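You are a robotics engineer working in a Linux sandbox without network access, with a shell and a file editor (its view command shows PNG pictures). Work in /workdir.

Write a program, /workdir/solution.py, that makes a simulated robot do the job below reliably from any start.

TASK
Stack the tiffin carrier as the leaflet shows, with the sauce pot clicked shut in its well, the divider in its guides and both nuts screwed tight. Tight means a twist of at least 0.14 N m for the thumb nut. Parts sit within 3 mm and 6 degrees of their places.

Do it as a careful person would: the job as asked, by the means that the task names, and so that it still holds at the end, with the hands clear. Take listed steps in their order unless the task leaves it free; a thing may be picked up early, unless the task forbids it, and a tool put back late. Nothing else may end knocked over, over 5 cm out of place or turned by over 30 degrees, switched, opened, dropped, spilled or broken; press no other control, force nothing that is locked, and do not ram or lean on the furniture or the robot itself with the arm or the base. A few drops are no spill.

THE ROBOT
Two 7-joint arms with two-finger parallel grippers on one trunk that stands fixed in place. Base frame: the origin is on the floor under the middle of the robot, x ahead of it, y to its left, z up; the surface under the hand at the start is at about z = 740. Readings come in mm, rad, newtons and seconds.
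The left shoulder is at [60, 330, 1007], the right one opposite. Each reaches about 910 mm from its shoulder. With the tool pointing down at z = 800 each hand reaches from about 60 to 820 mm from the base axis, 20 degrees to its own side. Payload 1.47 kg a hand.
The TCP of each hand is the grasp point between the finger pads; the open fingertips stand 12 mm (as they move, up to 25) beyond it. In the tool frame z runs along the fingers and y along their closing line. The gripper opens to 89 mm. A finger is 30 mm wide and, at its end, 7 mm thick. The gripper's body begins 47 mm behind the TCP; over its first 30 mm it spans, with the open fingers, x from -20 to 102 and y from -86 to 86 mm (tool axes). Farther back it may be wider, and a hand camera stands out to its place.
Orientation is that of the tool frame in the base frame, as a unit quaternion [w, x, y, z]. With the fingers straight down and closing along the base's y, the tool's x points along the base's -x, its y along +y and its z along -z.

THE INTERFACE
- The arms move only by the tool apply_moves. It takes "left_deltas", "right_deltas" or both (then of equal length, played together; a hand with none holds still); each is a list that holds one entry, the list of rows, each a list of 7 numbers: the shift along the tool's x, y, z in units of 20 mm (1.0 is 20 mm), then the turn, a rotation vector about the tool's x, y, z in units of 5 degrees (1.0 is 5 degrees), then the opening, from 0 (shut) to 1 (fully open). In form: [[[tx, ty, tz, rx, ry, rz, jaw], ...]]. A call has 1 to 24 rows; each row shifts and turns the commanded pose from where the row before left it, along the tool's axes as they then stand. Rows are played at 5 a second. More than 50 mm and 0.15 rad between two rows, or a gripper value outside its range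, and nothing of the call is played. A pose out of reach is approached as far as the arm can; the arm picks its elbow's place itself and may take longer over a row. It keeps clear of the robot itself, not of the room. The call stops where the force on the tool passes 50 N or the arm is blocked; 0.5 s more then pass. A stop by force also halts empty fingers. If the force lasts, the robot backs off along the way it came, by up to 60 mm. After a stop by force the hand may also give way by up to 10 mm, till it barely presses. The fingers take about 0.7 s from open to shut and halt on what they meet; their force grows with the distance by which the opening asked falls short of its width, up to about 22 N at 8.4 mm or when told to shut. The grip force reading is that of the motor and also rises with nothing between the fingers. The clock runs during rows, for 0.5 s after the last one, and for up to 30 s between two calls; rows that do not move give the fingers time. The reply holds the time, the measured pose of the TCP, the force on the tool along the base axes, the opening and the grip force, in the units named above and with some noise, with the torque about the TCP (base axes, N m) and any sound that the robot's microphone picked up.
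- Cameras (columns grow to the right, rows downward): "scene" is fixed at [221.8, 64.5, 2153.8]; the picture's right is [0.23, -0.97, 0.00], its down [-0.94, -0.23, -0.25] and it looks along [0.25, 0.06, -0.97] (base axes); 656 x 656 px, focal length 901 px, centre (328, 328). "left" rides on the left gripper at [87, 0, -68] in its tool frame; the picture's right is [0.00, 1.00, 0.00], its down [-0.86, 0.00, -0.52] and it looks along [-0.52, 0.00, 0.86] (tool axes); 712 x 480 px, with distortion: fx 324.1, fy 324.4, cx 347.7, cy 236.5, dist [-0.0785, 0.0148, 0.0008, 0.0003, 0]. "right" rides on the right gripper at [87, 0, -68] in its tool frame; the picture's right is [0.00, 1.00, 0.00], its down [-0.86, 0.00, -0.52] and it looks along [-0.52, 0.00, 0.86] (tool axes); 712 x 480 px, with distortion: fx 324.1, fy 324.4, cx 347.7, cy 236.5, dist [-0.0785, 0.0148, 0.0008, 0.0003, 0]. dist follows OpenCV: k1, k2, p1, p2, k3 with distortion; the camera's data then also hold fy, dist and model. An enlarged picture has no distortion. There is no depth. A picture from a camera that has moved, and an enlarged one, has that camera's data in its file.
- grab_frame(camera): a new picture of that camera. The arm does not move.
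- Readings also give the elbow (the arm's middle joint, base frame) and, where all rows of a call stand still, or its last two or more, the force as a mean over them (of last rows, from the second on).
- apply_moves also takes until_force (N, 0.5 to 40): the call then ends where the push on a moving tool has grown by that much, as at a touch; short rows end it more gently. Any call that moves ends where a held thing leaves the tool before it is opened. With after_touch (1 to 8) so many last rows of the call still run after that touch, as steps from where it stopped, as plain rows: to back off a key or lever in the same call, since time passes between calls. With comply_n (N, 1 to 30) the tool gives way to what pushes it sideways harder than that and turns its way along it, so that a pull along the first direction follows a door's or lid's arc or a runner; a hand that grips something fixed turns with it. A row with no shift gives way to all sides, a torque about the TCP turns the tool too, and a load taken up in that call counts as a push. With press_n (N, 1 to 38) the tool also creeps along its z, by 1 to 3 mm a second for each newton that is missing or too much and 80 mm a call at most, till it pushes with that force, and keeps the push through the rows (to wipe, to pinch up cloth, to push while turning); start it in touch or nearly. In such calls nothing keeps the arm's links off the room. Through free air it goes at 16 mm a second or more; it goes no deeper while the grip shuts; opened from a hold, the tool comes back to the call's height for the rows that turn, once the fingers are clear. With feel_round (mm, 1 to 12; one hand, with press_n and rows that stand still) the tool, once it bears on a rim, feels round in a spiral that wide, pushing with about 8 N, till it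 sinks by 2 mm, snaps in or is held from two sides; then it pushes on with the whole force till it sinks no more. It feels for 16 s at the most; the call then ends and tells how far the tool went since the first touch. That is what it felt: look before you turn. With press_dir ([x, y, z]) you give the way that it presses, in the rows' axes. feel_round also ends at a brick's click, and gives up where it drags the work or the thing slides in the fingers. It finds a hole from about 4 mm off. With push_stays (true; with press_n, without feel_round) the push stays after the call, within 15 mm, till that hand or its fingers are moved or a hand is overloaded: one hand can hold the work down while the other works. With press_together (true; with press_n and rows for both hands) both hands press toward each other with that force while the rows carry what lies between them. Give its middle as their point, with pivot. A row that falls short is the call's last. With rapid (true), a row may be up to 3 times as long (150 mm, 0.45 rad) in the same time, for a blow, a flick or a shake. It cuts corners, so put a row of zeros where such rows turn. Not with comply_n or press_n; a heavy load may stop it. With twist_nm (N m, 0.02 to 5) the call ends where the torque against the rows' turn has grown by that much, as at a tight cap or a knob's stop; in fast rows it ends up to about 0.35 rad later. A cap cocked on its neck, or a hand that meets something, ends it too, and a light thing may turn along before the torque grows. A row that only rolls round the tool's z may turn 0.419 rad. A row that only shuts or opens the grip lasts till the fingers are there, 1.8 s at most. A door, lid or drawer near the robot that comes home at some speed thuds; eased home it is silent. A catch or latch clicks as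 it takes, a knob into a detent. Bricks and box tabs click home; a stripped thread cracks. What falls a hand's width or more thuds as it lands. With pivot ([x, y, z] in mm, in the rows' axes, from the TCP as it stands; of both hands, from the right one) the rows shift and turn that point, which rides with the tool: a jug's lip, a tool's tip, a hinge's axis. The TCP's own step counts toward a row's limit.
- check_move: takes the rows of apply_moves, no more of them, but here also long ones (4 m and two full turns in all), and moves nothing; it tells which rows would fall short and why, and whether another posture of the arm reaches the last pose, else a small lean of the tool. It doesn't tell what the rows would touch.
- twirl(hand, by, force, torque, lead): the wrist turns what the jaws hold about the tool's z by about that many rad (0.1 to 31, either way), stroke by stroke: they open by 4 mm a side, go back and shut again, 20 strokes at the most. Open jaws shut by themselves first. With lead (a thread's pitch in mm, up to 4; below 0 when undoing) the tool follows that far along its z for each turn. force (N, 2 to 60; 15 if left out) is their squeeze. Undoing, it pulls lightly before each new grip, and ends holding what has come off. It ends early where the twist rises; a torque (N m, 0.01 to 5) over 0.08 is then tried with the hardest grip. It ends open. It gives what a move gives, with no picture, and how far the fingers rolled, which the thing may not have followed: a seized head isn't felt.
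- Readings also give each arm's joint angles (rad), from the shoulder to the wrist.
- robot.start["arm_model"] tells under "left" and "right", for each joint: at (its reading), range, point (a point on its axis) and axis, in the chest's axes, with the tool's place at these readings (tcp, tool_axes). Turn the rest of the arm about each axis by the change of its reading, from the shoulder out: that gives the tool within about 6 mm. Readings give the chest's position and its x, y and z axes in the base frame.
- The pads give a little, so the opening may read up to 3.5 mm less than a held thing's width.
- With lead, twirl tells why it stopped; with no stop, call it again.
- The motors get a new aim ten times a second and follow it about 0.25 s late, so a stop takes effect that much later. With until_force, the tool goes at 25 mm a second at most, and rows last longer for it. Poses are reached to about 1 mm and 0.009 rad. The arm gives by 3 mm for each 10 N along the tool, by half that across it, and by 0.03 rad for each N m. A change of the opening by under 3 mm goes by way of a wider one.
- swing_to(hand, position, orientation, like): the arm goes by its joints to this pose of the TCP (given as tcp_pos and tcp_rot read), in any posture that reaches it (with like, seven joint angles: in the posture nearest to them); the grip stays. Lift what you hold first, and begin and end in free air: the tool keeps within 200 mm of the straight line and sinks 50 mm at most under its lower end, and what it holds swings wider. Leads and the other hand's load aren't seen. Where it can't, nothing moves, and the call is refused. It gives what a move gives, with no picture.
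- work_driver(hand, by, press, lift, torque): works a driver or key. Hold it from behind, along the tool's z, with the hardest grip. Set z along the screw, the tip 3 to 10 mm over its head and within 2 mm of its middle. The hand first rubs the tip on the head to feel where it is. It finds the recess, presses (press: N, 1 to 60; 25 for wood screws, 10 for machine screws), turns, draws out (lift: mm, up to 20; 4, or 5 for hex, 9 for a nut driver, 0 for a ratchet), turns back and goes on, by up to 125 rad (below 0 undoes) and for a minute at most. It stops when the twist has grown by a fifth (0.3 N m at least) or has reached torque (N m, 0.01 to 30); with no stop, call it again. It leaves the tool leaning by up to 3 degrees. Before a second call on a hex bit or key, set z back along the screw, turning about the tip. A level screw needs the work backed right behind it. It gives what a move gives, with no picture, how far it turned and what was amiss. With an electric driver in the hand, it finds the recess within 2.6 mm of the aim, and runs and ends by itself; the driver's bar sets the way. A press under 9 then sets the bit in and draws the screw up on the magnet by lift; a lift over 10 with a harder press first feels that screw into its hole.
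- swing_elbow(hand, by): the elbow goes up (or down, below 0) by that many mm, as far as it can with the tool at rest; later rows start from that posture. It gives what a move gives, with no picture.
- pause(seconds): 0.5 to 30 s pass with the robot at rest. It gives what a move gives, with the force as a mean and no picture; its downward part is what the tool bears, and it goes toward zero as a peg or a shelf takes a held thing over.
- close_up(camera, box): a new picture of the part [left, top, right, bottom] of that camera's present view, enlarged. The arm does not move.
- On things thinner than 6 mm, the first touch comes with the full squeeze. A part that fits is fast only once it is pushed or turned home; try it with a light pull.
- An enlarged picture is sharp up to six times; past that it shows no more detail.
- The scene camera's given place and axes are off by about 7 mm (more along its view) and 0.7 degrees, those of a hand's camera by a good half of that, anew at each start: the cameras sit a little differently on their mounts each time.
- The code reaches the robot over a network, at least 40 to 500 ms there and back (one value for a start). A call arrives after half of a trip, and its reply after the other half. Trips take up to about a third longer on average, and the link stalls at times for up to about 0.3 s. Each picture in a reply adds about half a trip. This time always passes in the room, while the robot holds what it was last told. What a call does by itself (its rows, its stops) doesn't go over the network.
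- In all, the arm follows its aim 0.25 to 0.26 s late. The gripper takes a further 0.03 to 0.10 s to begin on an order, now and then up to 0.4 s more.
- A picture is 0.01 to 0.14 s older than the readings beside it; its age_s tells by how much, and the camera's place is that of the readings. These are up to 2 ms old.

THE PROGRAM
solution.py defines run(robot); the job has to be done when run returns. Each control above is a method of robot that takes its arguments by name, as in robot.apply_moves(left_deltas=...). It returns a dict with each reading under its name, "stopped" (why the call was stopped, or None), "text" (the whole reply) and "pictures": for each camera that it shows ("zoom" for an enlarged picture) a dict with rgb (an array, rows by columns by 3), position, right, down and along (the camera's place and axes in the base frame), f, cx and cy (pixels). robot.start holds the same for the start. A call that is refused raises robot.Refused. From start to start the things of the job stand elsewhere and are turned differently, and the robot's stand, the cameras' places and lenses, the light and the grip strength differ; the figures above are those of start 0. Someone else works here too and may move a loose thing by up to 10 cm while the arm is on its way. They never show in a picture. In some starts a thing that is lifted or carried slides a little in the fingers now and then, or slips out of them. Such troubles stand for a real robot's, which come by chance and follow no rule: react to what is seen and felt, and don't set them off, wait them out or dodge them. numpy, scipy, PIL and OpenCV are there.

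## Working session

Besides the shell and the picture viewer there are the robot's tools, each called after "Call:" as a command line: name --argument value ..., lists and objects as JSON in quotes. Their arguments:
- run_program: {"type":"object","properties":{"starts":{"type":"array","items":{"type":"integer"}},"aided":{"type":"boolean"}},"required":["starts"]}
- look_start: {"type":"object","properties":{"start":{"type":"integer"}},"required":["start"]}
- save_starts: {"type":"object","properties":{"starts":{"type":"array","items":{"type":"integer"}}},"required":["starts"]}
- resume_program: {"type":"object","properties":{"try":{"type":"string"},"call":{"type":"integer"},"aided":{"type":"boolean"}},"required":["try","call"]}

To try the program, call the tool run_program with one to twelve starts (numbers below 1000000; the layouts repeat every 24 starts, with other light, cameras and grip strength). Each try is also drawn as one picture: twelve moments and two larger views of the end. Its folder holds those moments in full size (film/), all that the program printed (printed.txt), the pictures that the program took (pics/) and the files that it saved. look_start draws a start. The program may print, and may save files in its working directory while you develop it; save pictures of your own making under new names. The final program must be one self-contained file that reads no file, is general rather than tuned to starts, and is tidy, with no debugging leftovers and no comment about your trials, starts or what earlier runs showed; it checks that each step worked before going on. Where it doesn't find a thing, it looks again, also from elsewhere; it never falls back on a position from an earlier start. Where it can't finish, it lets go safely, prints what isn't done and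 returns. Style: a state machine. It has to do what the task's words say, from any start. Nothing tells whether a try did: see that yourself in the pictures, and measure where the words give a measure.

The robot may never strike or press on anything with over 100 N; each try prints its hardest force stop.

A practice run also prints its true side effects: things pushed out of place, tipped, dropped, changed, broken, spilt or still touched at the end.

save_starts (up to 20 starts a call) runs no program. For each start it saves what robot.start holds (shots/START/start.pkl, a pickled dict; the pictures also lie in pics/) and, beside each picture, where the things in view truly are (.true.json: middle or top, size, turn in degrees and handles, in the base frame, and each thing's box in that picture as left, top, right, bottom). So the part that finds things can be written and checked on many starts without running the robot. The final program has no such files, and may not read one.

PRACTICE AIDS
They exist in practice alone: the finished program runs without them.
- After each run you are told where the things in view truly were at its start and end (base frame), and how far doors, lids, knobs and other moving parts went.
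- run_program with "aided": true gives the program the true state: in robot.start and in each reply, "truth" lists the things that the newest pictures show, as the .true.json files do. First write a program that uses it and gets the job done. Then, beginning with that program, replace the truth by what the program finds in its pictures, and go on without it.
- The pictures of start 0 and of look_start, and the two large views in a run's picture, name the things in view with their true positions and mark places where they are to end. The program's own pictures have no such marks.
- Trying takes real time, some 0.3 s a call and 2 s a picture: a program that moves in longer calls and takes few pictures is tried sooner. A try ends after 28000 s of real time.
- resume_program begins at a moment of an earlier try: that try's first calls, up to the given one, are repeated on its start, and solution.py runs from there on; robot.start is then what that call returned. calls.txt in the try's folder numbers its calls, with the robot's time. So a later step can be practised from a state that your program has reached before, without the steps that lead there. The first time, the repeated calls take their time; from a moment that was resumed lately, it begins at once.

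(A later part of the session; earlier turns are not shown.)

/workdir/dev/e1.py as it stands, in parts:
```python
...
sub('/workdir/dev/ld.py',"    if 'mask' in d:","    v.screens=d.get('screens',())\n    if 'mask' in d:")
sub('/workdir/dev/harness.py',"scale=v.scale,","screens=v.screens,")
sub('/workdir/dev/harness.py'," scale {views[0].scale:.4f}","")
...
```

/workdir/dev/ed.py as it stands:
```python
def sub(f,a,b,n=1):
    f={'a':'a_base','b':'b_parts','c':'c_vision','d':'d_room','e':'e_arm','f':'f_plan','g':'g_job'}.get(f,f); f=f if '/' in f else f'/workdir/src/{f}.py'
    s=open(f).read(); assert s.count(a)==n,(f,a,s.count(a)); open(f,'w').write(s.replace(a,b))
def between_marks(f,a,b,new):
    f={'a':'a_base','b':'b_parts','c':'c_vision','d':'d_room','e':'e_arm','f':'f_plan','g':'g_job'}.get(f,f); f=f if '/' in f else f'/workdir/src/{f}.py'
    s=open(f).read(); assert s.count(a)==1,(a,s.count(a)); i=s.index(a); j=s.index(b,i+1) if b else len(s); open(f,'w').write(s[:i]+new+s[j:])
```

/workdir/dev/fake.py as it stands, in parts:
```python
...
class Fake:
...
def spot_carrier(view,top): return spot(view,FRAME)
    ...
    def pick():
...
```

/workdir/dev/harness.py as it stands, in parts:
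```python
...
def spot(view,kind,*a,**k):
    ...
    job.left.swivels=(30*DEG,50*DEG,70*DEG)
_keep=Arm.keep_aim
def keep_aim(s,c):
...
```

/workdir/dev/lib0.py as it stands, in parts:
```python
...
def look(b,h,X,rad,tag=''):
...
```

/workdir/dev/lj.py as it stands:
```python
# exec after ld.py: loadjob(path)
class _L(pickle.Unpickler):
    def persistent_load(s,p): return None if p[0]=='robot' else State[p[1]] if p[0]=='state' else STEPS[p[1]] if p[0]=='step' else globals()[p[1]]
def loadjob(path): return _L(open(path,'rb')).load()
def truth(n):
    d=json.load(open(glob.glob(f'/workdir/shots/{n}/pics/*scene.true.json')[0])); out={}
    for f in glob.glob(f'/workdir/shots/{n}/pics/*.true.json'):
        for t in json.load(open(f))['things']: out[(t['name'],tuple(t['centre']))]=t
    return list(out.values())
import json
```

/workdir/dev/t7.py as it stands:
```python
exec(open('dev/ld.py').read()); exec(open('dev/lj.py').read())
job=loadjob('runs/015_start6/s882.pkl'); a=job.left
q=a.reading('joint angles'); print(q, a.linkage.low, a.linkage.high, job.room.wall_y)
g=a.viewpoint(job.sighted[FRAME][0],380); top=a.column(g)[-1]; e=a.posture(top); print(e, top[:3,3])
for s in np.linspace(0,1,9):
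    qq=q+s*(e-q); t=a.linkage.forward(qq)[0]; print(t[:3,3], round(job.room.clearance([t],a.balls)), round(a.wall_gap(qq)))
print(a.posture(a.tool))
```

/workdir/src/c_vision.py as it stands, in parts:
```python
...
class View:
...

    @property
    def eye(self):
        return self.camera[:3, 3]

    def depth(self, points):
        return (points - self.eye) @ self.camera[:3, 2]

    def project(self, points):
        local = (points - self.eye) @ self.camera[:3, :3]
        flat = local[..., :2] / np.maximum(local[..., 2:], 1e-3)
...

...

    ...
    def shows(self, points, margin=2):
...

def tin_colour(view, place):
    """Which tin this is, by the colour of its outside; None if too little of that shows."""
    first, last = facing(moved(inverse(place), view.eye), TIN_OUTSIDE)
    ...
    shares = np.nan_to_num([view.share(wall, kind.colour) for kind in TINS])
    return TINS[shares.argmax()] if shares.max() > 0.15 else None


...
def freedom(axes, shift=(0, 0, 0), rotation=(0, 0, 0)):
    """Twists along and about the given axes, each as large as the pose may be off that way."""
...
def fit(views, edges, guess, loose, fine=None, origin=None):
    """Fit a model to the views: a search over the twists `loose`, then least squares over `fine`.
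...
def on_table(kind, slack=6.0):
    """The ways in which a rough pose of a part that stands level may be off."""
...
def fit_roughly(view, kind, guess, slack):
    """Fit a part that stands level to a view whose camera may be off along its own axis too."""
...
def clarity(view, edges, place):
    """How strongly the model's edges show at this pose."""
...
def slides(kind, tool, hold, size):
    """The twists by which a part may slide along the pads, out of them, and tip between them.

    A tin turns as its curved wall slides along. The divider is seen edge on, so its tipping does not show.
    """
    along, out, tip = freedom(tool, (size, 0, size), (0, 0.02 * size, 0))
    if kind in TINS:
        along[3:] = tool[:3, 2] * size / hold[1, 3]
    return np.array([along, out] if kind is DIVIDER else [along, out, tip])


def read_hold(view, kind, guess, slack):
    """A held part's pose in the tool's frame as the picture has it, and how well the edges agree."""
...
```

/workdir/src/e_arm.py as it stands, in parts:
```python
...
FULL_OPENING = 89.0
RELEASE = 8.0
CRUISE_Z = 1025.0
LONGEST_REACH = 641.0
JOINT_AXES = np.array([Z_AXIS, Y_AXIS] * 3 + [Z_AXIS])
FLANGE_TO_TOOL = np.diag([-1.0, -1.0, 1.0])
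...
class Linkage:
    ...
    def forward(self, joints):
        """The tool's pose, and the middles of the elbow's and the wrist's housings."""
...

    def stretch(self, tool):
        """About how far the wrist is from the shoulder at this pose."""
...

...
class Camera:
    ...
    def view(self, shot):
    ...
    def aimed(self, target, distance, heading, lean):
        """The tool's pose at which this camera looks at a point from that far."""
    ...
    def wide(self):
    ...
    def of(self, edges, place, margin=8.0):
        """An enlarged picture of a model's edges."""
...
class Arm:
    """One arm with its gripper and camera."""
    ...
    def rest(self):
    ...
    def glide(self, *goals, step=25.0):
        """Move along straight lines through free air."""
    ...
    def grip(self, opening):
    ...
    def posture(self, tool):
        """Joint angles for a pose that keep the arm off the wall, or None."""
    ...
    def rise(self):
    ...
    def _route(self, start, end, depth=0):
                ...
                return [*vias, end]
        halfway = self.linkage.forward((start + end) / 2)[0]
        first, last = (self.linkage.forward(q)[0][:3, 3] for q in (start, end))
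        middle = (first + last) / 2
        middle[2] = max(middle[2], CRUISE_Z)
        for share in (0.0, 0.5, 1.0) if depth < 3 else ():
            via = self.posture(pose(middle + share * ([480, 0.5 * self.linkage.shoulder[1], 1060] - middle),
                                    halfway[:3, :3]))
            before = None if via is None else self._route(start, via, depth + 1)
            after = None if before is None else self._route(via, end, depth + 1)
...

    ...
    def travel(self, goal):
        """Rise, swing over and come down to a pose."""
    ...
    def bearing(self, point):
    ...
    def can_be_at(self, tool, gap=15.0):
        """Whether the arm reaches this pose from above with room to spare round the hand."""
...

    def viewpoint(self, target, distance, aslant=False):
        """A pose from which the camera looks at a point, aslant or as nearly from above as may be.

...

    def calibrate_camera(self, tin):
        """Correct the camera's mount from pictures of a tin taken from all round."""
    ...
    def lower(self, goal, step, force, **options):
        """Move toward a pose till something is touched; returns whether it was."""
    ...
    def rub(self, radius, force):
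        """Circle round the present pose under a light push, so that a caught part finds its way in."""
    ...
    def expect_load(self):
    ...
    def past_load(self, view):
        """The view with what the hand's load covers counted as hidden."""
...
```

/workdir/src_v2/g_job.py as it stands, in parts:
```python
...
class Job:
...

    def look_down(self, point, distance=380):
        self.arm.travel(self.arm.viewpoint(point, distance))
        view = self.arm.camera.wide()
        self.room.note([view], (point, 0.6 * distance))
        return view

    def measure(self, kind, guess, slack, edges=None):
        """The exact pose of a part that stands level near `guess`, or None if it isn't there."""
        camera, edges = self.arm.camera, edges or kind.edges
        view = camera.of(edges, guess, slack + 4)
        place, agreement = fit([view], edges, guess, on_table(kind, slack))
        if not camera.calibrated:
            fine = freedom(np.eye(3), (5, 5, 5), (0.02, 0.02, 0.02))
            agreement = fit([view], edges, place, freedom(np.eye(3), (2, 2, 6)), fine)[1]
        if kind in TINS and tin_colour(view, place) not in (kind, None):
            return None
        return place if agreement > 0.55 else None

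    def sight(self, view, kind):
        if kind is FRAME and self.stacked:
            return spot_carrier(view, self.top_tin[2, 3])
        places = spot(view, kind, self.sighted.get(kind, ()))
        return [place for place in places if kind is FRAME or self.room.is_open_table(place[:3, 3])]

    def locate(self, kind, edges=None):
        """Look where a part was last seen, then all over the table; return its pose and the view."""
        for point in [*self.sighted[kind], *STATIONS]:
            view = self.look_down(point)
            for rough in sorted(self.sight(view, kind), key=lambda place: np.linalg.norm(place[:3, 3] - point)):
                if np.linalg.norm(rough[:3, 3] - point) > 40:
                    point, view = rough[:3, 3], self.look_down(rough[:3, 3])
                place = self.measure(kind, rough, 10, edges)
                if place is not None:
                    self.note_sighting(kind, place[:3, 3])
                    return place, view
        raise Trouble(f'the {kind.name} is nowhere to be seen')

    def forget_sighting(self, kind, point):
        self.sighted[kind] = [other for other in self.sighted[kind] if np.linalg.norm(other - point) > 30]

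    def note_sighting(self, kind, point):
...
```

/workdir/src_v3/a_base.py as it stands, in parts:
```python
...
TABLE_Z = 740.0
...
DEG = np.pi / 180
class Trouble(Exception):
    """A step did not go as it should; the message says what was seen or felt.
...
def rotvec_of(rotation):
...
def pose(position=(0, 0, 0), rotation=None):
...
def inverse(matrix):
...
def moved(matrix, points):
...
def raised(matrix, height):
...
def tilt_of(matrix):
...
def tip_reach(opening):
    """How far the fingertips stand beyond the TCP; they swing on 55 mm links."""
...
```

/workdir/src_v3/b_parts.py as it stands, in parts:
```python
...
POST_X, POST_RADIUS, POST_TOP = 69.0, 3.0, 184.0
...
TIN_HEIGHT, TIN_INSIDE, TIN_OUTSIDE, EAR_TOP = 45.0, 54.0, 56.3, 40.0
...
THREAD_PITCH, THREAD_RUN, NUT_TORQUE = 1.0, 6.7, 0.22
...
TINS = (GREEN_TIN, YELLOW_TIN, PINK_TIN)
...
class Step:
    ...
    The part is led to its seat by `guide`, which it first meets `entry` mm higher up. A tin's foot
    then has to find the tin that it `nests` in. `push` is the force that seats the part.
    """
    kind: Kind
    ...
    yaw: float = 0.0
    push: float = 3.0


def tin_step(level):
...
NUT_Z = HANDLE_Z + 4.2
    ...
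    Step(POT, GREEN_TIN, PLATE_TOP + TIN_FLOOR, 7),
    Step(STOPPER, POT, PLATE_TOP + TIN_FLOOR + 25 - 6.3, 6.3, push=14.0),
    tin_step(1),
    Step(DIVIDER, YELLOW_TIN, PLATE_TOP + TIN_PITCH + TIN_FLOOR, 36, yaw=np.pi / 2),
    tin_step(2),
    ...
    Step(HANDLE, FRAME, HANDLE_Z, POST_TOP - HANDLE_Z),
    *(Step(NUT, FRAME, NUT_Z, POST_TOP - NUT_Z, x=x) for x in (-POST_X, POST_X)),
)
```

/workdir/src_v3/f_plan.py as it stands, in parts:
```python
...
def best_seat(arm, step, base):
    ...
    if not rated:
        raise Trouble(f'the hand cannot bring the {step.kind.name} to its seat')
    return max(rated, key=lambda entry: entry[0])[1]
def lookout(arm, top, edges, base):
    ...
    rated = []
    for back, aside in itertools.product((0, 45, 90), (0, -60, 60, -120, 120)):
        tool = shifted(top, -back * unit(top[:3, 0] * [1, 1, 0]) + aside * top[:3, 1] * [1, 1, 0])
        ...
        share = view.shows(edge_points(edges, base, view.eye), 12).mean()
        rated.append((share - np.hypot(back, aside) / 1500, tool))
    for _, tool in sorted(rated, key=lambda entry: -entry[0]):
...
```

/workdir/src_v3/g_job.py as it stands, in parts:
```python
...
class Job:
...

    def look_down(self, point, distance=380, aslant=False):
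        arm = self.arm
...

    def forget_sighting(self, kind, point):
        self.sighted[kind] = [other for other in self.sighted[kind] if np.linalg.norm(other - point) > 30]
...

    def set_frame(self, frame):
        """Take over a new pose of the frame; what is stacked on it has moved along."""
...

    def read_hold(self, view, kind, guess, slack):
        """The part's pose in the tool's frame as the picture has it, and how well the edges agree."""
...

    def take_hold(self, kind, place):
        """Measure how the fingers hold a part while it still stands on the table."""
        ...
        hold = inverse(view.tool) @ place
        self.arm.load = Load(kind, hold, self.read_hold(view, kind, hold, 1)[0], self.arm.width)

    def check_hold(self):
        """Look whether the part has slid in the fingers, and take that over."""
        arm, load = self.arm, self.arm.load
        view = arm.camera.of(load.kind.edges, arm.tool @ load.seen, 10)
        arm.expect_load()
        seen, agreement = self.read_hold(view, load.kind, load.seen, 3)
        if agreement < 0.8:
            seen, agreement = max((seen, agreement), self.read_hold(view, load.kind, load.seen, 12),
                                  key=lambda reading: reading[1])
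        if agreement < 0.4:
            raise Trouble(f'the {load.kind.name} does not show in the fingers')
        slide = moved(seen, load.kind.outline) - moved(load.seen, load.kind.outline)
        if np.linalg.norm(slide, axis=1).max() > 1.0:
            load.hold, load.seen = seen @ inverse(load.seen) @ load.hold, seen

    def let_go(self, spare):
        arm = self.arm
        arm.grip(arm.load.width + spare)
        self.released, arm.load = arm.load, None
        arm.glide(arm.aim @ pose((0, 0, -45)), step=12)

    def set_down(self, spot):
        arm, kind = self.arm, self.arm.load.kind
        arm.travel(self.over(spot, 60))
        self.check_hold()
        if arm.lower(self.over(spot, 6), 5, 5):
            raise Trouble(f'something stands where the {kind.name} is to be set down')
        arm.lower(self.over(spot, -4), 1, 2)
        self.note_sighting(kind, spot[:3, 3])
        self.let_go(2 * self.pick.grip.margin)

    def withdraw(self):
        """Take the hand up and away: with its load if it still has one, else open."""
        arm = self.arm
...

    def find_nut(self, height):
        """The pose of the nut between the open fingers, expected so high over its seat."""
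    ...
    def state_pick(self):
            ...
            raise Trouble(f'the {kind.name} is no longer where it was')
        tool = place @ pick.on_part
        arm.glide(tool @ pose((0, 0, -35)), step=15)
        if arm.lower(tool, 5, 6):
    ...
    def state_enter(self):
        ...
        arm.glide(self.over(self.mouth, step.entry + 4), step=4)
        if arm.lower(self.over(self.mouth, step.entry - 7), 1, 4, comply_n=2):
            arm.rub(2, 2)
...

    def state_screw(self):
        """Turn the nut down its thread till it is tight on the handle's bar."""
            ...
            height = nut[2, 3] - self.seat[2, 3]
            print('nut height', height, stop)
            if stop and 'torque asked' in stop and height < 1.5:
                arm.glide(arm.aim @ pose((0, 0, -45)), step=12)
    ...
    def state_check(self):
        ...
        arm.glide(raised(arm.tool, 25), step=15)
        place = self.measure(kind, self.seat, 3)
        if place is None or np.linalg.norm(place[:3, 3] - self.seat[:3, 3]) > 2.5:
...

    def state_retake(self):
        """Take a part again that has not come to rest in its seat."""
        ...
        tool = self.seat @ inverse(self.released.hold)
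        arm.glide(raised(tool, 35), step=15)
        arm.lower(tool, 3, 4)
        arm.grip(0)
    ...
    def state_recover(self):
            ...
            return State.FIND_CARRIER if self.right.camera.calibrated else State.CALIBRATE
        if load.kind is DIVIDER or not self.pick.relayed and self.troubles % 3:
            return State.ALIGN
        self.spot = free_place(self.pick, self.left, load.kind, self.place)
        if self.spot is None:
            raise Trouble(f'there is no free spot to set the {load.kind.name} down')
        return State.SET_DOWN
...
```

View /workdir/dev/o.png

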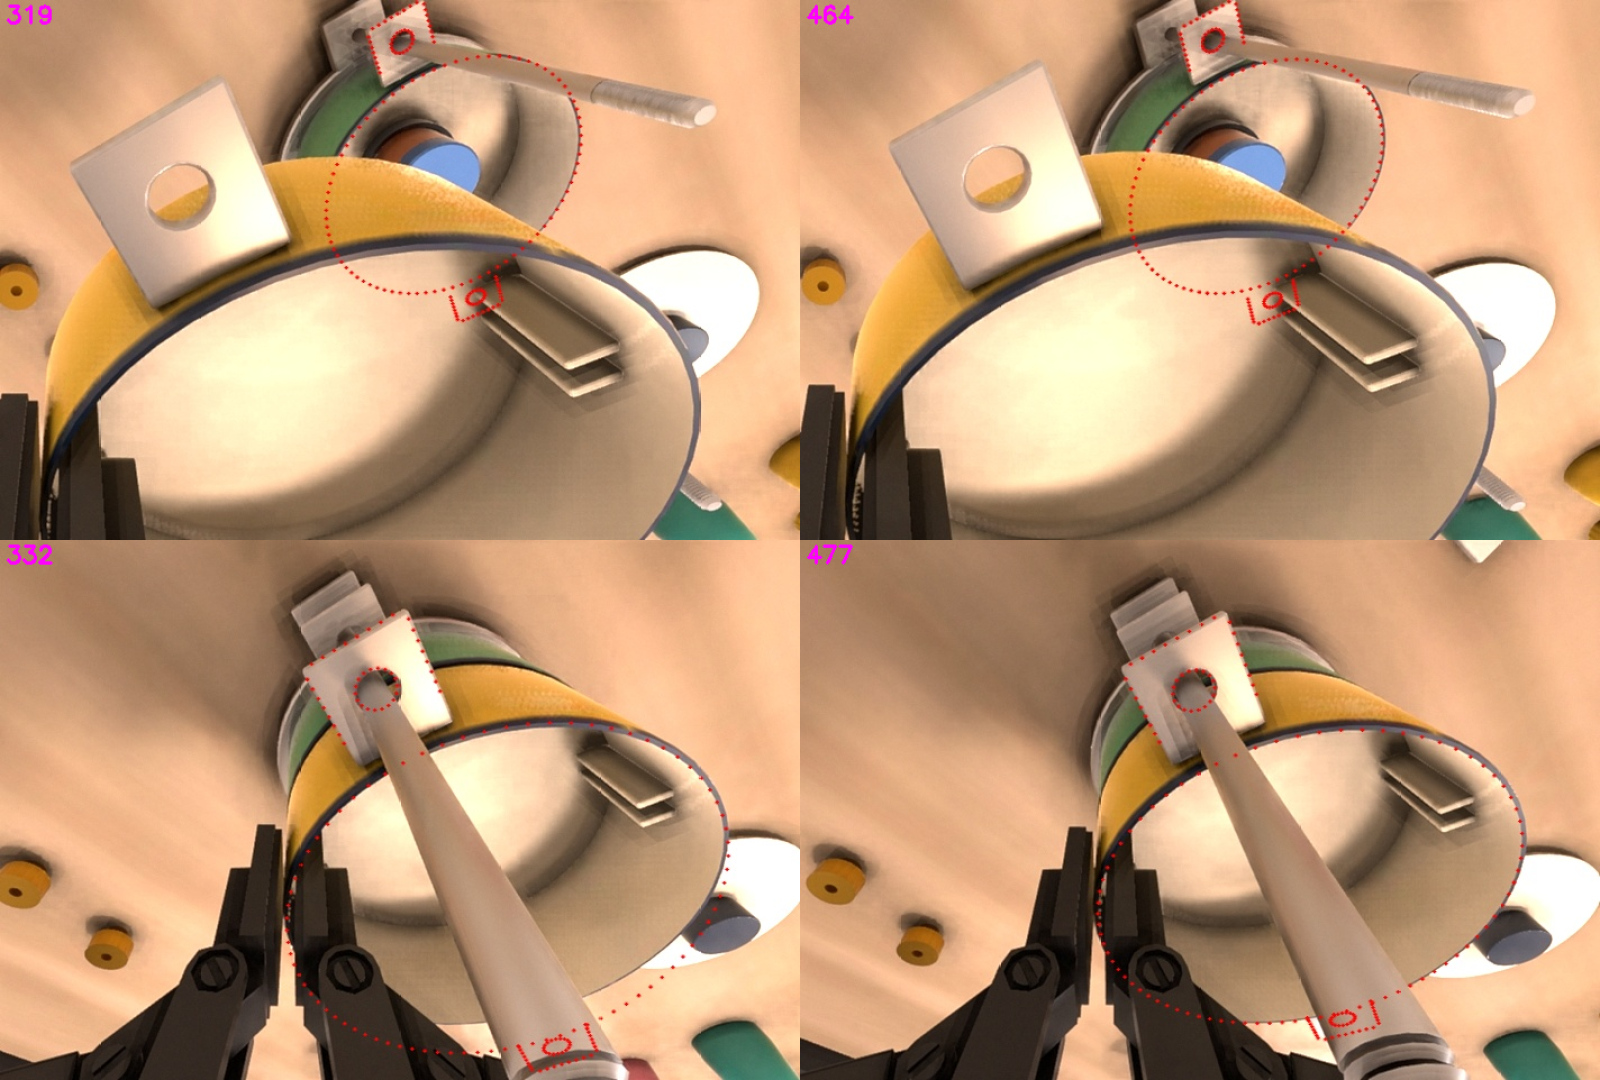

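```bash
cd /workdir; cat > dev/e2.py <<'EOF'
exec(open('dev/ed.py').read())
between_marks('c','def read_hold(view, kind, guess, slack):',None,'''def read_hold(view, kind, guess, slack):
    """A held part's pose in the tool's frame as the picture has it, and how well the edges agree."""
    fine = np.vstack([slides(kind, view.tool, guess, 2), freedom(view.tool, (0.7, 0.3, 0), (0.01, 0, 0.01))])
    pads = moved(view.tool, [0, 0, tip_reach(kind.grips[0].width) - 7])
    place, agreement = fit([view], kind.edges, view.tool @ guess, slides(kind, view.tool, guess, slack), fine, pads)
    return inverse(view.tool) @ place, agreement
''')
EOF
python3 dev/e2.py; (python3 dev/t12.py 0 & python3 dev/t12.py 1; wait); python3 dev/t13.py
```

```text
green tin align 8 still: agree min 0.43 med 0.96, slide med 0.9 max 4.7
green tin enter 16 still: agree min 0.44 med 0.90, slide med 0.9 max 5.1
green tin seat 12 still: agree min 0.38 med 0.64, slide med 4.0 max 5.2
sauce pot align 6 still: agree min 0.97 med 0.98, slide med 0.1 max 0.3
sauce pot enter 6 still: agree min 0.95 med 0.98, slide med 0.2 max 0.3
sauce pot seat 6 still: agree min 0.79 med 0.82, slide med 0.6 max 1.0
stopper align 6 still: agree min 0.91 med 0.98, slide med 0.2 max 0.5
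stopper enter 6 still: agree min 0.95 med 0.97, slide med 0.4 max 0.8
yellow tin align 11 still: agree min 0.62 med 0.83, slide med 0.8 max 2.5
yellow tin enter 22 still: agree min 0.60 med 0.83, slide med 0.9 max 2.4
yellow tin seat 18 still: agree min 0.72 med 0.78, slide med 1.3 max 2.8
divider align 22 still: agree min 0.57 med 0.70, slide med 1.2 max 2.3
divider enter 42 still: agree min 0.47 med 0.62, slide med 1.2 max 4.6
divider seat 14 still: agree min 0.13 med 0.18, slide med 0.2 max 1.1
pink tin align 5 still: agree min 0.87 med 0.95, slide med 1.2 max 1.5
pink tin enter 10 still: agree min 0.85 med 0.92, slide med 1.2 max 2.3
pink tin seat 4 still: agree min 0.82 med 0.91, slide med 1.0 max 1.5
lid align 4 still: agree min 0.81 med 0.83, slide med 0.2 max 0.5
lid enter 4 still: agree min 0.98 med 0.98, slide med 0.2 max 0.3
lid seat 4 still: agree min 0.88 med 0.94, slide med 0.2 max 0.4
handle align 4 still: agree min 0.82 med 0.91, slide med 1.2 max 2.0
handle enter 8 still: agree min 0.88 med 0.94, slide med 1.0 max 1.7
handle seat 4 still: agree min 0.91 med 0.93, slide med 1.6 max 2.1
nut align 7 still: agree min 1.00 med 1.00, slide med 0.1 max 0.3
nut enter 14 still: agree min 0.97 med 1.00, slide med 0.2 max 0.5
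_start1 157 green tin seat c0 0.54 still 0.71/0.38 wide 2.00/0.97 slide 9.7 [-2.1  0.2 -0.1] [0.4 5.9 0.2]
_start1 161 green tin seat c0 0.56 still 0.90/0.39 mid 1.98/0.96 slide 9.5 [-2.1  0.2 -0.1] [0.5 5.7 0.1]
_start1 165 green tin seat c0 0.57 still 1.01/0.45 mid 1.99/0.99 slide 9.0 [-2.   0.2 -0.1] [0.6 5.4 0.1]
_start1 172 green tin align c0 0.51 still 0.80/0.43 wide 1.63/0.96 slide 8.4 [-2.  -0.1 -0. ] [-0.   5.4  0.1]
_start1 177 green tin enter c0 0.57 still 0.75/0.44 mid 1.64/0.98 slide 8.2 [-2.  -0.1  0. ] [-0.1  5.3  0.1]
_start1 181 green tin enter c0 0.49 still 0.80/0.44 mid 1.63/0.94 slide 8.2 [-2.1 -0.2  0.1] [-0.   5.3  0.2]
_start1 186 green tin seat c0 0.55 still 0.86/0.42 wide 2.00/0.94 slide 8.3 [-2.   0.1 -0. ] [0.3 5.1 0.1]
_start3 253 sauce pot seat c0 1.53 still 1.53/0.82 mid 1.59/0.86 slide 4.2 [-1.9 -0.   2.2] [ 0.  -2.1  0. ]
_start3 516 divider align c0 1.50 still 1.49/0.57 wide 1.57/0.63 slide 3.0 [-1.  -0.   2.8] [-0.  -0.  -0.1]
_start3 521 divider enter c0 1.41 still 1.42/0.53 wide 1.67/0.57 slide 2.7 [-0.9 -0.   2.5] [-0.3  0.  -0.1]
_start3 525 divider enter c0 0.99 still 1.41/0.60 wide 1.49/0.60 slide 1.9 [-1.8  0.3 -0.4] [ 1.  -0.  -0.2]
_start3 538 divider align c0 1.53 still 1.53/0.63 mid 1.76/0.70 slide 2.1 [-0.7  0.1  1.9] [-0.  -0.  -0.2]
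_start3 543 divider enter c0 1.46 still 1.33/0.57 wide 1.49/0.63 slide 2.6 [-0.8 -0.2  2.4] [-0.3 -0.   0.1]
_start3 560 divider align c0 1.22 still 1.34/0.73 mid 1.41/0.77 slide 4.1 [-1.4 -0.   3.8] [-0.5 -0.  -0.3]
_start3 565 divider enter c0 1.42 still 1.39/0.57 wide 1.55/0.60 slide 2.9 [-1.  -0.1  2.7] [-0.2  0.  -0.1]
_start3 593 divider enter c0 1.39 still 1.34/0.57 wide 1.42/0.60 slide 2.6 [-0.9 -0.2  2.5] [-0.4 -0.   0. ]
_start3 597 divider enter c0 0.98 still 0.95/0.50 mid 1.27/0.50 slide 2.5 [-2.1  0.2  1.2] [ 0.3 -0.  -0.3]
_start3 609 divider align c0 1.58 still 1.39/0.60 wide 1.62/0.63 slide 2.3 [-0.8  0.1  2.1] [-0.2 -0.  -0.2]
_start3 614 divider enter c0 1.57 still 1.45/0.53 wide 1.50/0.53 slide 1.6 [ 0.4  0.1 -1.5] [-0.1  0.   0.1]
_start3 618 divider enter c0 1.26 still 1.20/0.67 wide 1.43/0.70 slide 2.6 [-0.9 -0.1  2.4] [-0.4  0.  -0.1]
_start3 624 divider align c0 1.52 still 1.67/0.67 mid 1.82/0.67 slide 2.1 [-0.7  0.   2. ] [ 0.  -0.  -0.1]
_start3 629 divider enter c0 1.45 still 1.40/0.57 wide 1.47/0.63 slide 2.7 [-0.9 -0.2  2.6] [-0.2 -0.   0. ]
_start3 633 divider enter c0 1.09 still 1.03/0.53 wide 1.10/0.60 slide 1.7 [-0.6 -0.1  1.5] [-0.3 -0.  -0. ]
_start3 647 divider retake c0 0.33 still 0.32/0.13 wide 0.40/0.17 slide 2.3 [-0.   0.2  2.2] [ 0.1 -0.  -0.2]
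_start3 663 divider enter c0 1.31 still 1.33/0.67 mid 1.57/0.60 slide 4.6 [-3.3  0.3  3.1] [ 0.9 -0.  -0.2]
_start3 688 divider seat c0 0.48 still 0.41/0.27 wide 0.69/0.30 slide 2.3 [-2.3  0.1 -0.1] [ 0.1 -0.   0.3]
_start7 248 green tin seat c0 0.71 still 1.16/0.62 wide 2.05/0.90 slide 8.8 [ 2.2  0.2 -0.7] [ 0.3 -5.  -0.7]
_start7 252 green tin seat c0 0.68 still 1.08/0.52 wide 2.06/0.91 slide 8.4 [ 2.1  0.3 -0.8] [ 0.4 -4.7 -0.6]
_start7 256 green tin seat c0 0.70 still 1.27/0.73 wide 2.03/0.91 slide 7.9 [ 2.   0.3 -0.9] [ 0.2 -4.3 -0.6]
_start7 263 green tin align c0 0.68 still 1.71/0.65 wide 1.78/0.94 slide 6.4 [ 2.  -0.1 -0.5] [ 0.1 -3.7 -0.8]
_start7 268 green tin enter c0 0.68 still 1.56/0.82 wide 1.79/0.93 slide 6.7 [ 2.  -0.2 -0.4] [ 0.1 -3.9 -0.9]
_start7 272 green tin enter c0 0.67 still 1.48/0.55 wide 1.70/0.87 slide 6.8 [ 1.8 -0.2 -0.2] [ 0.4 -3.9 -0.8]
_start7 278 green tin seat c0 0.75 still 1.19/0.67 wide 2.02/0.92 slide 7.0 [ 2.2  0.2 -0.7] [ 0.2 -3.8 -0.9]
_start7 519 pink tin enter c0 1.55 still 1.93/0.88 wide 1.98/0.90 slide 1.7 [ 0.6 -0.7  0.1] [-0.4 -0.6  0.3]
start17 336 divider align c0 2.00 still 2.02/0.83 wide 2.21/0.87 slide 3.9 [-1.2  0.1  3.7] [ 0.4 -0.   0.1]
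start17 345 divider enter c0 1.36 still 1.99/0.91 wide 2.18/1.00 slide 5.0 [-3.8  0.1  3.1] [ 0.8 -0.   0.2]
start17 349 divider seat c0 0.60 still 0.80/0.33 mid 0.87/0.37 slide 1.7 [0.  0.1 1.7] [ 0.1  0.  -0.2]
_start6 625 divider enter c0 1.50 still 1.45/0.57 wide 1.52/0.60 slide 2.2 [-0.7 -0.3  2. ] [-0.2  0.   0.3]
_start6 629 divider enter c0 1.01 still 1.15/0.50 mid 1.34/0.57 slide 3.3 [-3.2  0.3  0.1] [ 0.8 -0.  -0.3]
_start8 245 yellow tin align c0 0.72 still 1.39/0.62 mid 1.74/0.91 slide 5.1 [-2.3 -0.   1. ] [-0.5 -0.6  2.8]
_start8 250 yellow tin enter c0 0.70 still 1.38/0.61 mid 1.72/0.85 slide 4.9 [-2.5 -0.1  1.4] [-0.3 -0.5  2.8]
_start8 255 yellow tin enter c0 0.72 still 1.34/0.60 mid 1.78/0.83 slide 4.7 [-2.3  0.   1.3] [-0.1 -0.6  2.7]
_start8 377 divider pick c0 1.38 still 1.38/0.80 mid 1.45/0.83 slide 1.8 [-0.6  0.1  1.7] [0.1 0.  0. ]
_start8 383 divider align c0 1.17 still 1.13/0.67 mid 1.43/0.80 slide 2.9 [-2.9 -0.1 -0.2] [-0.6 -0.  -0.1]
_start8 399 divider align c0 1.65 still 1.66/0.80 mid 1.73/0.83 slide 1.6 [ 0.6 -0.1 -1.5] [-0.1 -0.   0. ]
_start8 409 divider enter c0 1.32 still 1.16/0.73 mid 1.40/0.80 slide 1.7 [1.  0.2 1.3] [0.7 0.  0.1]
_start8 468 divider align c0 1.35 still 1.76/1.00 mid 1.84/0.90 slide 3.4 [-2.4 -0.3  2.3] [-0.6  0.  -0. ]
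_start8 477 divider enter c0 1.07 still 1.23/0.63 wide 1.47/0.80 slide 6.3 [-3.6  0.   5.1] [-0.2  0.  -0.4]
_start8 491 divider align c0 0.91 still 0.93/0.73 wide 1.13/0.80 slide 8.7 [-4.4  0.1  7.4] [ 0.5  0.  -0. ]
_start8 501 divider enter c0 0.96 still 1.45/0.63 wide 1.65/0.97 slide 8.3 [-7.7 -0.2  3.1] [-0.6 -0.  -0.1]
_start8 515 divider align c0 0.92 still 1.02/0.80 wide 1.43/0.73 slide 9.6 [-6.9 -0.2  6.6] [-0.6 -0.  -0.1]
_start8 520 divider enter c0 1.20 still 1.49/0.77 wide 1.77/0.93 slide 9.5 [-4.8  0.   8.2] [-0.   0.  -0.1]
_start8 524 divider enter c0 1.14 still 1.11/0.77 wide 1.55/0.73 slide 5.2 [-3.3  0.   3.8] [-0.5 -0.  -0.5]
_start8 543 divider enter c0 1.15 still 1.41/0.70 wide 1.63/0.90 slide 8.9 [-4.8 -0.   7.5] [-0.1 -0.  -0.1]
_start8 548 divider enter c0 1.06 still 1.28/0.47 wide 1.45/0.75 slide 8.5 [-4.8  0.   6.9] [-0.2 -0.  -0.2]
_start8 575 divider enter c0 1.05 still 1.60/0.53 wide 1.79/0.81 slide 13.1 [-7.3 -0.2 10.7] [-0.8 -0.  -0.1]
_start8 580 divider enter c0 1.22 still 1.27/0.74 wide 1.46/0.60 slide 11.7 [-7.2 -0.1  9.2] [-0.2 -0.  -0.3]
_start8 587 divider give_up c0 0.93 still 1.19/0.67 wide 1.72/0.67 slide 12.0 [-9.9 -0.4  6.7] [-0.6 -0.  -0.1]
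```

```bash
cd /workdir; cat > dev/e3.py <<'EOF'
exec(open('dev/ed.py').read())
# parts
sub('b','''then has to find the tin that it `nests` in. `push` is the force that seats the part.
''','''then has to find the tin that it `nests` in. `push` is the force that seats the part, and
    `leeway` how far over its seat it may then seem to be.
''')
sub('b','''    push: float = 3.0
''','''    push: float = 3.0
    leeway: float = 2.0
''')
sub('b','6.3, push=14.0)','6.3, push=14.0, leeway=1.3)')
sub('b','TIN_FLOOR, 36, yaw=np.pi / 2)','TIN_FLOOR, 29, yaw=np.pi / 2, leeway=12.0)')
sub('b','POST_TOP - NUT_Z, x=x)','POST_TOP - NUT_Z, x=x, push=5.0)')
# vision
sub('c','''def tin_colour(view, place):
    """Which tin this is, by the colour of its outside; None if too little of that shows."""''','''def tin_colour(view, place, least=0.15):
    """Which tin this is, by the colour of its outside; None if less than that share of it shows."""''')
sub('c','if shares.max() > 0.15 else None','if shares.max() > least else None')
sub('c','''    A tin turns as its curved wall slides along. The divider is seen edge on, so its tipping does not show.
''','''    A tin turns as its curved wall slides along.
''')
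sub('c','''    along, out, tip = freedom(tool, (size, 0, size), (0, 0.02 * size, 0))
    if kind in TINS:
        along[3:] = tool[:3, 2] * size / hold[1, 3]
    return np.array([along, out] if kind is DIVIDER else [along, out, tip])
''','''    twists = freedom(tool, (size, 0, size), (0, 0.02 * size, 0))
    if kind in TINS:
        twists[0, 3:] = tool[:3, 2] * size / hold[1, 3]
    return twists
''')
# arm
sub('e','''JOINT_AXES = ''','''FROM_ABOVE, ASLANT = (31, 20, 42, 10, 53, 0, 64), (-10, 72, 0, 64)
JOINT_AXES = ''')
sub('e','''    def stretch(self, tool):''','''    def nudged(self, joints, position):
        """A posture near this one that brings the tool toward a position."""
        for _ in range(6):
            here, *beside = (self.forward(joints + step)[0][:3, 3] for step in 1e-4 * np.eye(8, 7, -1))
            step = np.linalg.pinv((beside - here).T / 1e-4) @ (position - here)
            joints = np.clip(joints + np.clip(step, -0.2, 0.2), self.low + 0.2, self.high - 0.2)
        return joints

    def stretch(self, tool):''')
between_marks('e','''        halfway = self.linkage.forward((start + end) / 2)[0]''','''            before = None if via is None''','''        halfway = self.linkage.forward((start + end) / 2)[0]
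        first, last = (self.linkage.forward(q)[0][:3, 3] for q in (start, end))
        middle = (first + last) / 2
        middle[2] = max(middle[2], CRUISE_Z)
        roomy = np.array([480, 0.5 * self.linkage.shoulder[1], 1060])
        vias = [self.posture(pose(middle + share * (roomy - middle), halfway[:3, :3])) for share in (0.0, 0.5, 1.0)]
        for via in [self.linkage.nudged((start + end) / 2, middle), *vias] if depth < 3 else ():
''')
between_marks('e','    def viewpoint(self, target, distance, aslant=False):','    def calibrate_camera','''    def viewpoints(self, target, distance=380, leans=FROM_ABOVE):
        """Poses from which the camera looks at a point, past the load if there is one."""
        shifts = [(0, 0, 0)]
        if self.load is not None:
            shifts = [(-50, side * 170, 0) for side in (-1, 1) if side * self.load.hold[1, 3] > -20]
        for lean, swerve, shift in itertools.product(leans, (0, 40, -40, 80, -80, 120, -120), shifts):
            tool = self.camera.aimed(target, distance, self.bearing(target) + swerve * DEG, lean * DEG) @ pose(shift)
            if self.can_be_at(tool, 25):
                yield tool

    def looks(self, target, distance=380, leans=FROM_ABOVE):
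        """Wide views of a point, from one viewpoint after another."""
        self.rise()
        if self.load is None and self.opening < FULL_OPENING:
            self.grip(FULL_OPENING)
        for tool in self.viewpoints(target, distance, leans):
            self.travel(tool)
            yield self.past_load(self.camera.wide())

''')
# plan
sub('f','itertools.product((0, 45, 90), (0, -60, 60, -120, 120))','itertools.product((0, 45, 90), (0, -60, 60, -120, 120, -170, 170))')
sub('f','np.hypot(back, aside) / 1500','np.hypot(back, aside) / 2500')
sub('f','''raise Trouble(f'the hand cannot bring the {step.kind.name} to its seat')''','''raise Trouble(f'the hand cannot bring the {step.kind.name} to its seat as it holds it')''')
# job
between_marks('g','    def look_down(self, point','    def forget_sighting','''    def look_down(self, point, distance=380):
        for view in self.arm.looks(point, distance):
            self.room.note([view], (point, 0.6 * distance))
            return view
        raise Trouble(f'the hand cannot look at {np.round(point)}')

    def measure(self, kind, guess, slack, edges=None, screens=()):
        """The exact pose of a part that stands level near `guess`, or None if it isn't there."""
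        camera, edges = self.arm.camera, edges or kind.edges
        view = self.arm.past_load(camera.of(edges, guess, slack + 4))
        view.screens = screens
        place, agreement = fit([view], edges, guess, on_table(kind, slack))
        if not camera.calibrated:
            agreement = max(agreement, fit_roughly(view, kind, place, slack)[1])
        return place if agreement > 0.55 else None

    def sight(self, view, kind):
        """Rough poses of what may be this part, where the hand can have a closer look."""
        roughs = spot_carrier(view, self.top_tin[2, 3]) if kind is FRAME and self.stacked else spot(view, kind)
        return [rough for rough in roughs if (kind is FRAME or self.room.is_open_table(rough[:3, 3]))
                and next(self.arm.viewpoints(rough[:3, 3]), None) is not None]

    def identify(self, tin):
        """Which tin stands at this pose. They differ by their outsides, which show only from aslant."""
        for view in itertools.islice(self.arm.looks(tin[:3, 3], leans=ASLANT), 3):
            kind = tin_colour(view, tin, 0.3)
            if kind is not None:
                return kind
        return None

    def locate(self, kind, edges=None):
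        """Look where a part was last seen, then all over the table; return its pose and the view."""
        others = []
        for point in [*self.sighted[kind], *STATIONS]:
            view = self.look_down(point)
            for rough in sorted(self.sight(view, kind), key=lambda place: np.linalg.norm(place[:3, 3] - point)):
                if any(np.linalg.norm(rough[:3, 3] - other) < 30 for other in others):
                    continue
                if np.linalg.norm(rough[:3, 3] - point) > 40:
                    point, view = rough[:3, 3], self.look_down(rough[:3, 3])
                place = self.measure(kind, rough, 10, edges)
                if place is None:
                    continue
                found = self.identify(place) if kind in TINS else kind
                if found is not None:
                    self.note_sighting(found, place[:3, 3])
                if found is kind:
                    return place, view
                others.append(place[:3, 3])
                self.forget_sighting(kind, place[:3, 3])
        raise Trouble(f'the {kind.name} is nowhere to be seen')

''')
sub('g','''    def set_frame(self, frame):''','''    @property
    def screens(self):
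        """The posts and the wall of the top tin, which may hide some of a part."""
        posts = [(*moved(self.frame, [x, 0, 0])[:2], POST_RADIUS + 1, TABLE_Z + POST_TOP + 1) for x in (-POST_X, POST_X)]
        if not self.stacked:
            return posts
        return [*posts, (*self.top_tin[:2, 3], TIN_INSIDE - 1, self.top_tin[2, 3] + TIN_HEIGHT + 1)]

    def set_frame(self, frame):''')
between_marks('g','    def read_hold(self, view','    def take_hold','')
sub('g','self.read_hold(view, kind, hold, 1)[0]','read_hold(view, kind, hold, 1)[0]')
between_marks('g','    def check_hold(self):','    def let_go','''    def check_hold(self):
        """Look whether the part has slid in the fingers, and take that over; returns whether it shows.

        The camera sees the divider edge on, which tells too little.
        """
        arm, load = self.arm, self.arm.load
        arm.rest()
        arm.expect_load()
        if load.kind is DIVIDER:
            return True
        view = arm.camera.of(load.kind.edges, arm.tool @ load.seen, 10)
        view.screens = self.screens
        readings = [read_hold(view, load.kind, load.seen, slack) for slack in (4, 10)]
        before, *now = (clarity(view, load.kind.edges, view.tool @ seen) for seen, _ in [(load.seen, 1), *readings])
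        seen, agreement = readings[np.argmax(now)]
        if agreement > 0.6 and max(now) > before + 0.25:
            load.hold, load.seen = seen @ inverse(load.seen) @ load.hold, seen
        return agreement > 0.45

    def ease_down(self, place, height, leeway, force):
        """Lower the part slowly to a height over a place, and rub it free where it catches.

        Returns whether it has come within `leeway` of that height.
        """
        for radius in (1.5, 2.5, 2.5, None):
            self.arm.lower(self.over(place, height), 1, force, comply_n=2)
            if self.height_over(place) < height + leeway:
                return True
            if radius:
                self.arm.rub(radius, 2)
        return False

''')
between_marks('g','''        if arm.lower(self.over(spot, 6), 5, 5):''','''        self.note_sighting(kind, spot''','''        if arm.lower(self.over(spot, 22 if kind is DIVIDER else 8), 5, 5) or not self.ease_down(spot, -5, 14, 2.5):
            raise Trouble(f'something stands where the {kind.name} is to be set down')
''')
between_marks('g','''    @property
    def height(self):''','    def find_nut','''    def height_over(self, place):
        return (self.arm.tool @ self.arm.load.hold)[2, 3] - place[2, 3]

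''')
sub('g','''        tool = place @ pick.on_part
        arm.glide(tool @ pose((0, 0, -35)), step=15)''','''        self.place, tool = place, place @ pick.on_part
        arm.glide(tool @ pose((0, 0, -35)), step=15)''')
sub('g','''        self.check_hold()
        view = arm.past_load(arm.camera.of(edges, guide, 8))''','''        if not self.check_hold():
            raise Trouble(f'the {step.kind.name} hangs askew in the fingers')
        view = arm.past_load(arm.camera.of(edges, guide, 8))''')
between_marks('g','''        if arm.lower(self.over(self.mouth, step.entry - 7), 1, 4, comply_n=2):''','    def state_screw','''        entered = self.ease_down(self.mouth, step.entry - 7, 4, step.push)
        self.check_hold()
        highest = self.height_over(self.mouth) + step.kind.radius * tilt_of(arm.tool @ arm.load.hold)
        if not entered or highest > step.entry - 2:
            raise Trouble(f'the {step.kind.name} does not find its way in')
        lowest, leeway = (THREAD_RUN - 4, 7) if step.kind is NUT else (8, step.leeway)
        if not self.ease_down(self.mouth, lowest, leeway, step.push):
            raise Trouble(f'the {step.kind.name} sticks on its way down')
        return State.SCREW if step.kind is NUT else State.SEAT

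    def state_seat(self):
        """Push the part home, and let go of it only when it is there."""
        arm, step = self.arm, self.step
        snaps = self.readings.snaps
        for radius in (None, 1.5, None, 2.5):
            if radius:
                arm.rub(radius, 2)
            else:
                arm.lower(self.over(self.seat, max(self.height_over(self.seat), 6)), 1, 3)
            arm.lower(self.over(self.seat, -6 - step.push / 2), 1, step.push)
            self.check_hold()
            if self.readings.snaps > snaps or self.height_over(self.seat) < step.leeway:
                self.let_go(RELEASE)
                return State.CHECK
        raise Trouble(f'the {step.kind.name} does not go down to its seat')

''')
sub('g',"            print('nut height', height, stop)\n",'')
between_marks('g','''        place = self.measure(kind, self.seat, 3)''','    def state_retake','''        for _ in itertools.chain([None], itertools.islice(arm.looks(self.seat[:3, 3], 300), 2)):
            place = self.measure(kind, self.seat, 3, screens=self.screens)
            if place is not None and np.linalg.norm(place[:3, 3] - self.seat[:3, 3]) < 2.5:
                self.step_done(place)
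                return State.FIND_PART
        raise Trouble(f'the {kind.name} does not sit in its seat', State.RETAKE)

''')
sub('g','''        arm.glide(raised(tool, 35), step=15)
        arm.lower(tool, 3, 4)''','''        arm.grip(self.released.width + RELEASE)
        arm.travel(raised(tool, 35))
        arm.lower(tool, 3, 4)''')
between_marks('g','''        if load.kind is DIVIDER or not self.pick.relayed''','''        if self.spot is None:
            raise Trouble(f'there is no free''','''        if not self.pick.relayed and self.troubles % 2:
            return State.ALIGN
        self.spot = self.place if load.kind is DIVIDER else free_place(self.pick, self.left, load.kind, self.place)
''')
sub('dev/harness.py','''_keep=Arm.keep_aim''','''_ho=Job.height_over
def _height_over(s,p):
    h=_ho(s,p); print(f'   height {h:.1f} tilt {tilt_of(s.arm.tool@s.arm.load.hold)/DEG:.1f} ({sys._getframe(1).f_code.co_name})'); return h
Job.height_over=_height_over
_ch=Job.check_hold
def _check_hold(s):
    h=s.arm.load.hold; r=_ch(s); d=s.arm.load.hold@inverse(h)
    if s.arm.load.hold is not h: print('!! slid',s.arm.load.kind.name,s.state.name,d[:3,3].round(1),(rotvec_of(d)/DEG).round(1))
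    return r
Job.check_hold=_check_hold
_tc=tin_colour
def tin_colour(view,place,least=0.15):
    k=_tc(view,place,least)
    if least>0.15: print(f' TIN #{view.n}',k and k.name,[l for l in (0.4,0.5,0.6,0.7,0.8,0.9) if _tc(view,place,l)][-1:])
    return k
_keep=Arm.keep_aim''')
EOF
python3 dev/e3.py; sed -i 's/g=a.viewpoint(job.sighted\[FRAME\]\[0\],380)/g=next(a.viewpoints(job.sighted[FRAME][0]))/' dev/t7.py; echo "t=time.time(); print(a._route(q,e),time.time()-t)" >> dev/t7.py; python3 dev/t7.py | tail -2; cat dev/fake.py
```

```text
[ 1.11  0.57 -0.97  1.33  0.45  1.49 -1.9 ]
[array([ 1.17,  0.23, -0.91,  1.72,  0.29,  1.16, -1.06]), array([ 1.73,  0.25, -1.56,  1.92,  0.52,  1.04, -0.82]), array([ 2.19,  0.5 , -2.  ,  2.24,  0.8 ,  0.68, -0.58])] 0.13231396675109863
"""Kinematic stand-in: ideal arm, truth instead of vision. python3 dev/fake.py [starts]"""
exec(open('/workdir/dev/ld.py').read()+open('/workdir/dev/lj.py').read())
import io,contextlib,traceback
NAMES={'tiffin frame':FRAME,'green tiffin tin':GREEN_TIN,'yellow tiffin tin':YELLOW_TIN,'pink tiffin tin':PINK_TIN,'divider':DIVIDER,'sauce pot':POT,'sauce pot stopper':STOPPER,'tiffin lid':LID,'tiffin handle':HANDLE,'thumb nut':NUT}
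class Refused(Exception): pass
class Fake:
    Refused=Refused
    def __init__(s,n,jitter=0):
        s.start=pickle.load(open(f'/workdir/shots/{n}/start.pkl','rb')); s.v=dict(s.start); s.v['text']=''; s.v['stopped']=None; s.t=0; s.calls=0; s.pics=0; s.held=None; s.notes=[]
        s.things=[]
        for t in truth(n):
            k=NAMES.get(t['name']) or Kind(t['name'],'',None,((0,25,t['size'][2]),) if 'holder' not in t['name'] else ((-20,24,16),(20,24,16)))
            s.things.append([k,level_pose([*t['centre'][:2],t['foot_top_z'][0]],t['yaw']*DEG)])
        s.small=np.zeros((8,8,3),np.uint8)
    def arm(s,side): return s.job.left if side=='left' else s.job.right
    def put(s,side,T,q):
        s.v=dict(s.v); s.v[side+'_tcp_pos']=T[:3,3]; s.v[side+'_tcp_rot']=np.roll(Rotation.from_matrix(T[:3,:3]).as_quat(),1); s.v[side+'_joint angles']=q; s.v['stopped']=None
        if s.held: s.held[0][1]=T@s.held[1]
    def pause(s,seconds): s.t+=seconds+.6; s.calls+=1; s.v=dict(s.v,stopped=None); return s.v
    def swing_to(s,hand,position,orientation,like):
        s.t+=4; s.calls+=1; s.put(hand,pose(position,Rotation.from_quat(np.roll(orientation,-1)).as_matrix()),np.array(like)); return s.v
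    def twirl(s,**k): s.t+=160; s.v=dict(s.v); s.v['left_width']=37; s.held=None; s.v['stopped']='torque asked'; s.job.find_nut=lambda h:s.job.seat; return s.v
    def apply_moves(s,left_deltas=None,right_deltas=None,until_force=None,**k):
        side='left' if left_deltas else 'right'; a=s.arm(side); T=a.tool; q=a.reading('joint angles'); s.calls+=1; s.t+=.8; stop=None
        for r in (left_deltas or right_deltas)[0]:
            s.t+=.2; T=T@pose(np.array(r[:3])*20,turn(np.array(r[3:6])*5*DEG))
            assert np.linalg.norm(r[:3])*20<=50 and np.linalg.norm(r[3:6])*5*DEG<=.15
            if until_force and s.held:
                floor=s.job.seat[2,3]+THREAD_RUN*(s.held[0][0] is NUT) if s.job.state in(State.ENTER,State.SEAT,State.SCREW) else TABLE_Z
                z=(T@s.held[1])[2,3]
                if z<floor: T=raised(T,floor-z); stop='touch'; break
            if np.any(r[:6]):
                p=a.posture(T)
                if p is None: s.notes.append(f'unreachable row {s.job.state.name} {s.job.step.kind.name} {T[:3,3].round()} stretch {a.linkage.stretch(T):.0f}')
                else: q=p
        s.put(side,T,q); w=r[6]*89
        if w==0 and not s.held and s.job.state is State.PICK:
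            th=min((t for t in s.things if t[0] is s.job.step.kind),key=lambda t:np.linalg.norm(t[1][:3,3]-T[:3,3])); th[1]=th[1]@s.job.pick.tip; s.held=(th,inverse(T)@th[1],s.job.pick.grip.width)
        if w>0: s.held=None
        s.v[side+'_width']=s.held[2] if s.held else w; s.v['stopped']=stop; return s.v
    def grab_frame(s,camera): s.pics+=1; return {'pictures':{camera:s.start['pictures'][camera]}}
    def close_up(s,camera,box): s.pics+=1; return {'pictures':{'zoom':s.start['pictures'][camera]}}
_table=Room._table
def fake_table(room,view):
    if R.job.state is State.SURVEY and R.calls==0: return _table(room,view)
    c=room.cells; seen=view.shows(c); free=(c[...,1]<room.wall_y)&~((c[...,0]>850)&(c[...,1]>-20))
    for k,P in R.things:
        if R.held and R.held[0][1] is P: continue
        for x,r,top in k.bulk:
            for z in np.linspace(0,top,max(2,int(top/10))):
                m=moved(P,[x,0,z]); sc=(view.eye[2]-TABLE_Z)/(view.eye[2]-m[2]); free&=np.linalg.norm(c-(view.eye+sc*(m-view.eye)),axis=-1)>sc*r
    return seen,seen&free
Room._table=fake_table
def spot(view,kind): return [P for k,P in R.things if k is kind and P[2,3]<746 and view.shows(moved(P,[[0,0,10]]),20)[0]]
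def spot_carrier(view,top): return spot(view,FRAME)
def fit(views,edges,guess,*a): return guess,1.0
def calibrate(views,tin): R.notes.append(f'cal{len(views)}') if len(views)<6 else 0; return 1.0
def tin_colour(view,place): return min((t for t in R.things if t[0] in TINS),key=lambda t:np.linalg.norm(t[1][:3,3]-place[:3,3]))[0]
View.share=lambda *a:0.0
def go(n,mod=None):
    global R
    R=Fake(n)
    if mod: mod(R)
    job=R.job=Job(R); log=[]
    sp=Job.state_pick
    def pick():
        p=job.pick; T=job.place@p.on_part; lean=round(np.arccos(-p.on_part[2,2])/DEG)
        if p.relayed or lean or p.room_at(job.place)<8: log.append(f"{job.step.kind.name}:{p.arm.side[0]}{lean}"+(f"s{tilt_of(p.tip)/DEG:.0f}" if tilt_of(p.tip) else '')+('R' if p.relayed else '')+f"g{p.room_at(job.place):.0f}")
        return sp(job)
    job.state_pick=pick
    out=io.StringIO(); t=time.process_time()
    with contextlib.redirect_stdout(out):
        try: job.run()
        except Exception: print('X:',traceback.format_exc())
    bad=[l for l in out.getvalue().splitlines() if not l.startswith(('height','entered','slid','nut height'))]
    print(n,f'done {len(job.stacked)} t{R.t:.0f} calls {R.calls} pics {R.pics} cpu {time.process_time()-t:.0f}',' '.join(log)); 
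    for l in list(dict.fromkeys(bad))[:14]+list(dict.fromkeys(R.notes))[:4]: print('      ',l)
    sys.stdout.flush()
if __name__=='__main__':
    for n in map(int,sys.argv[1:]): go(n)
```

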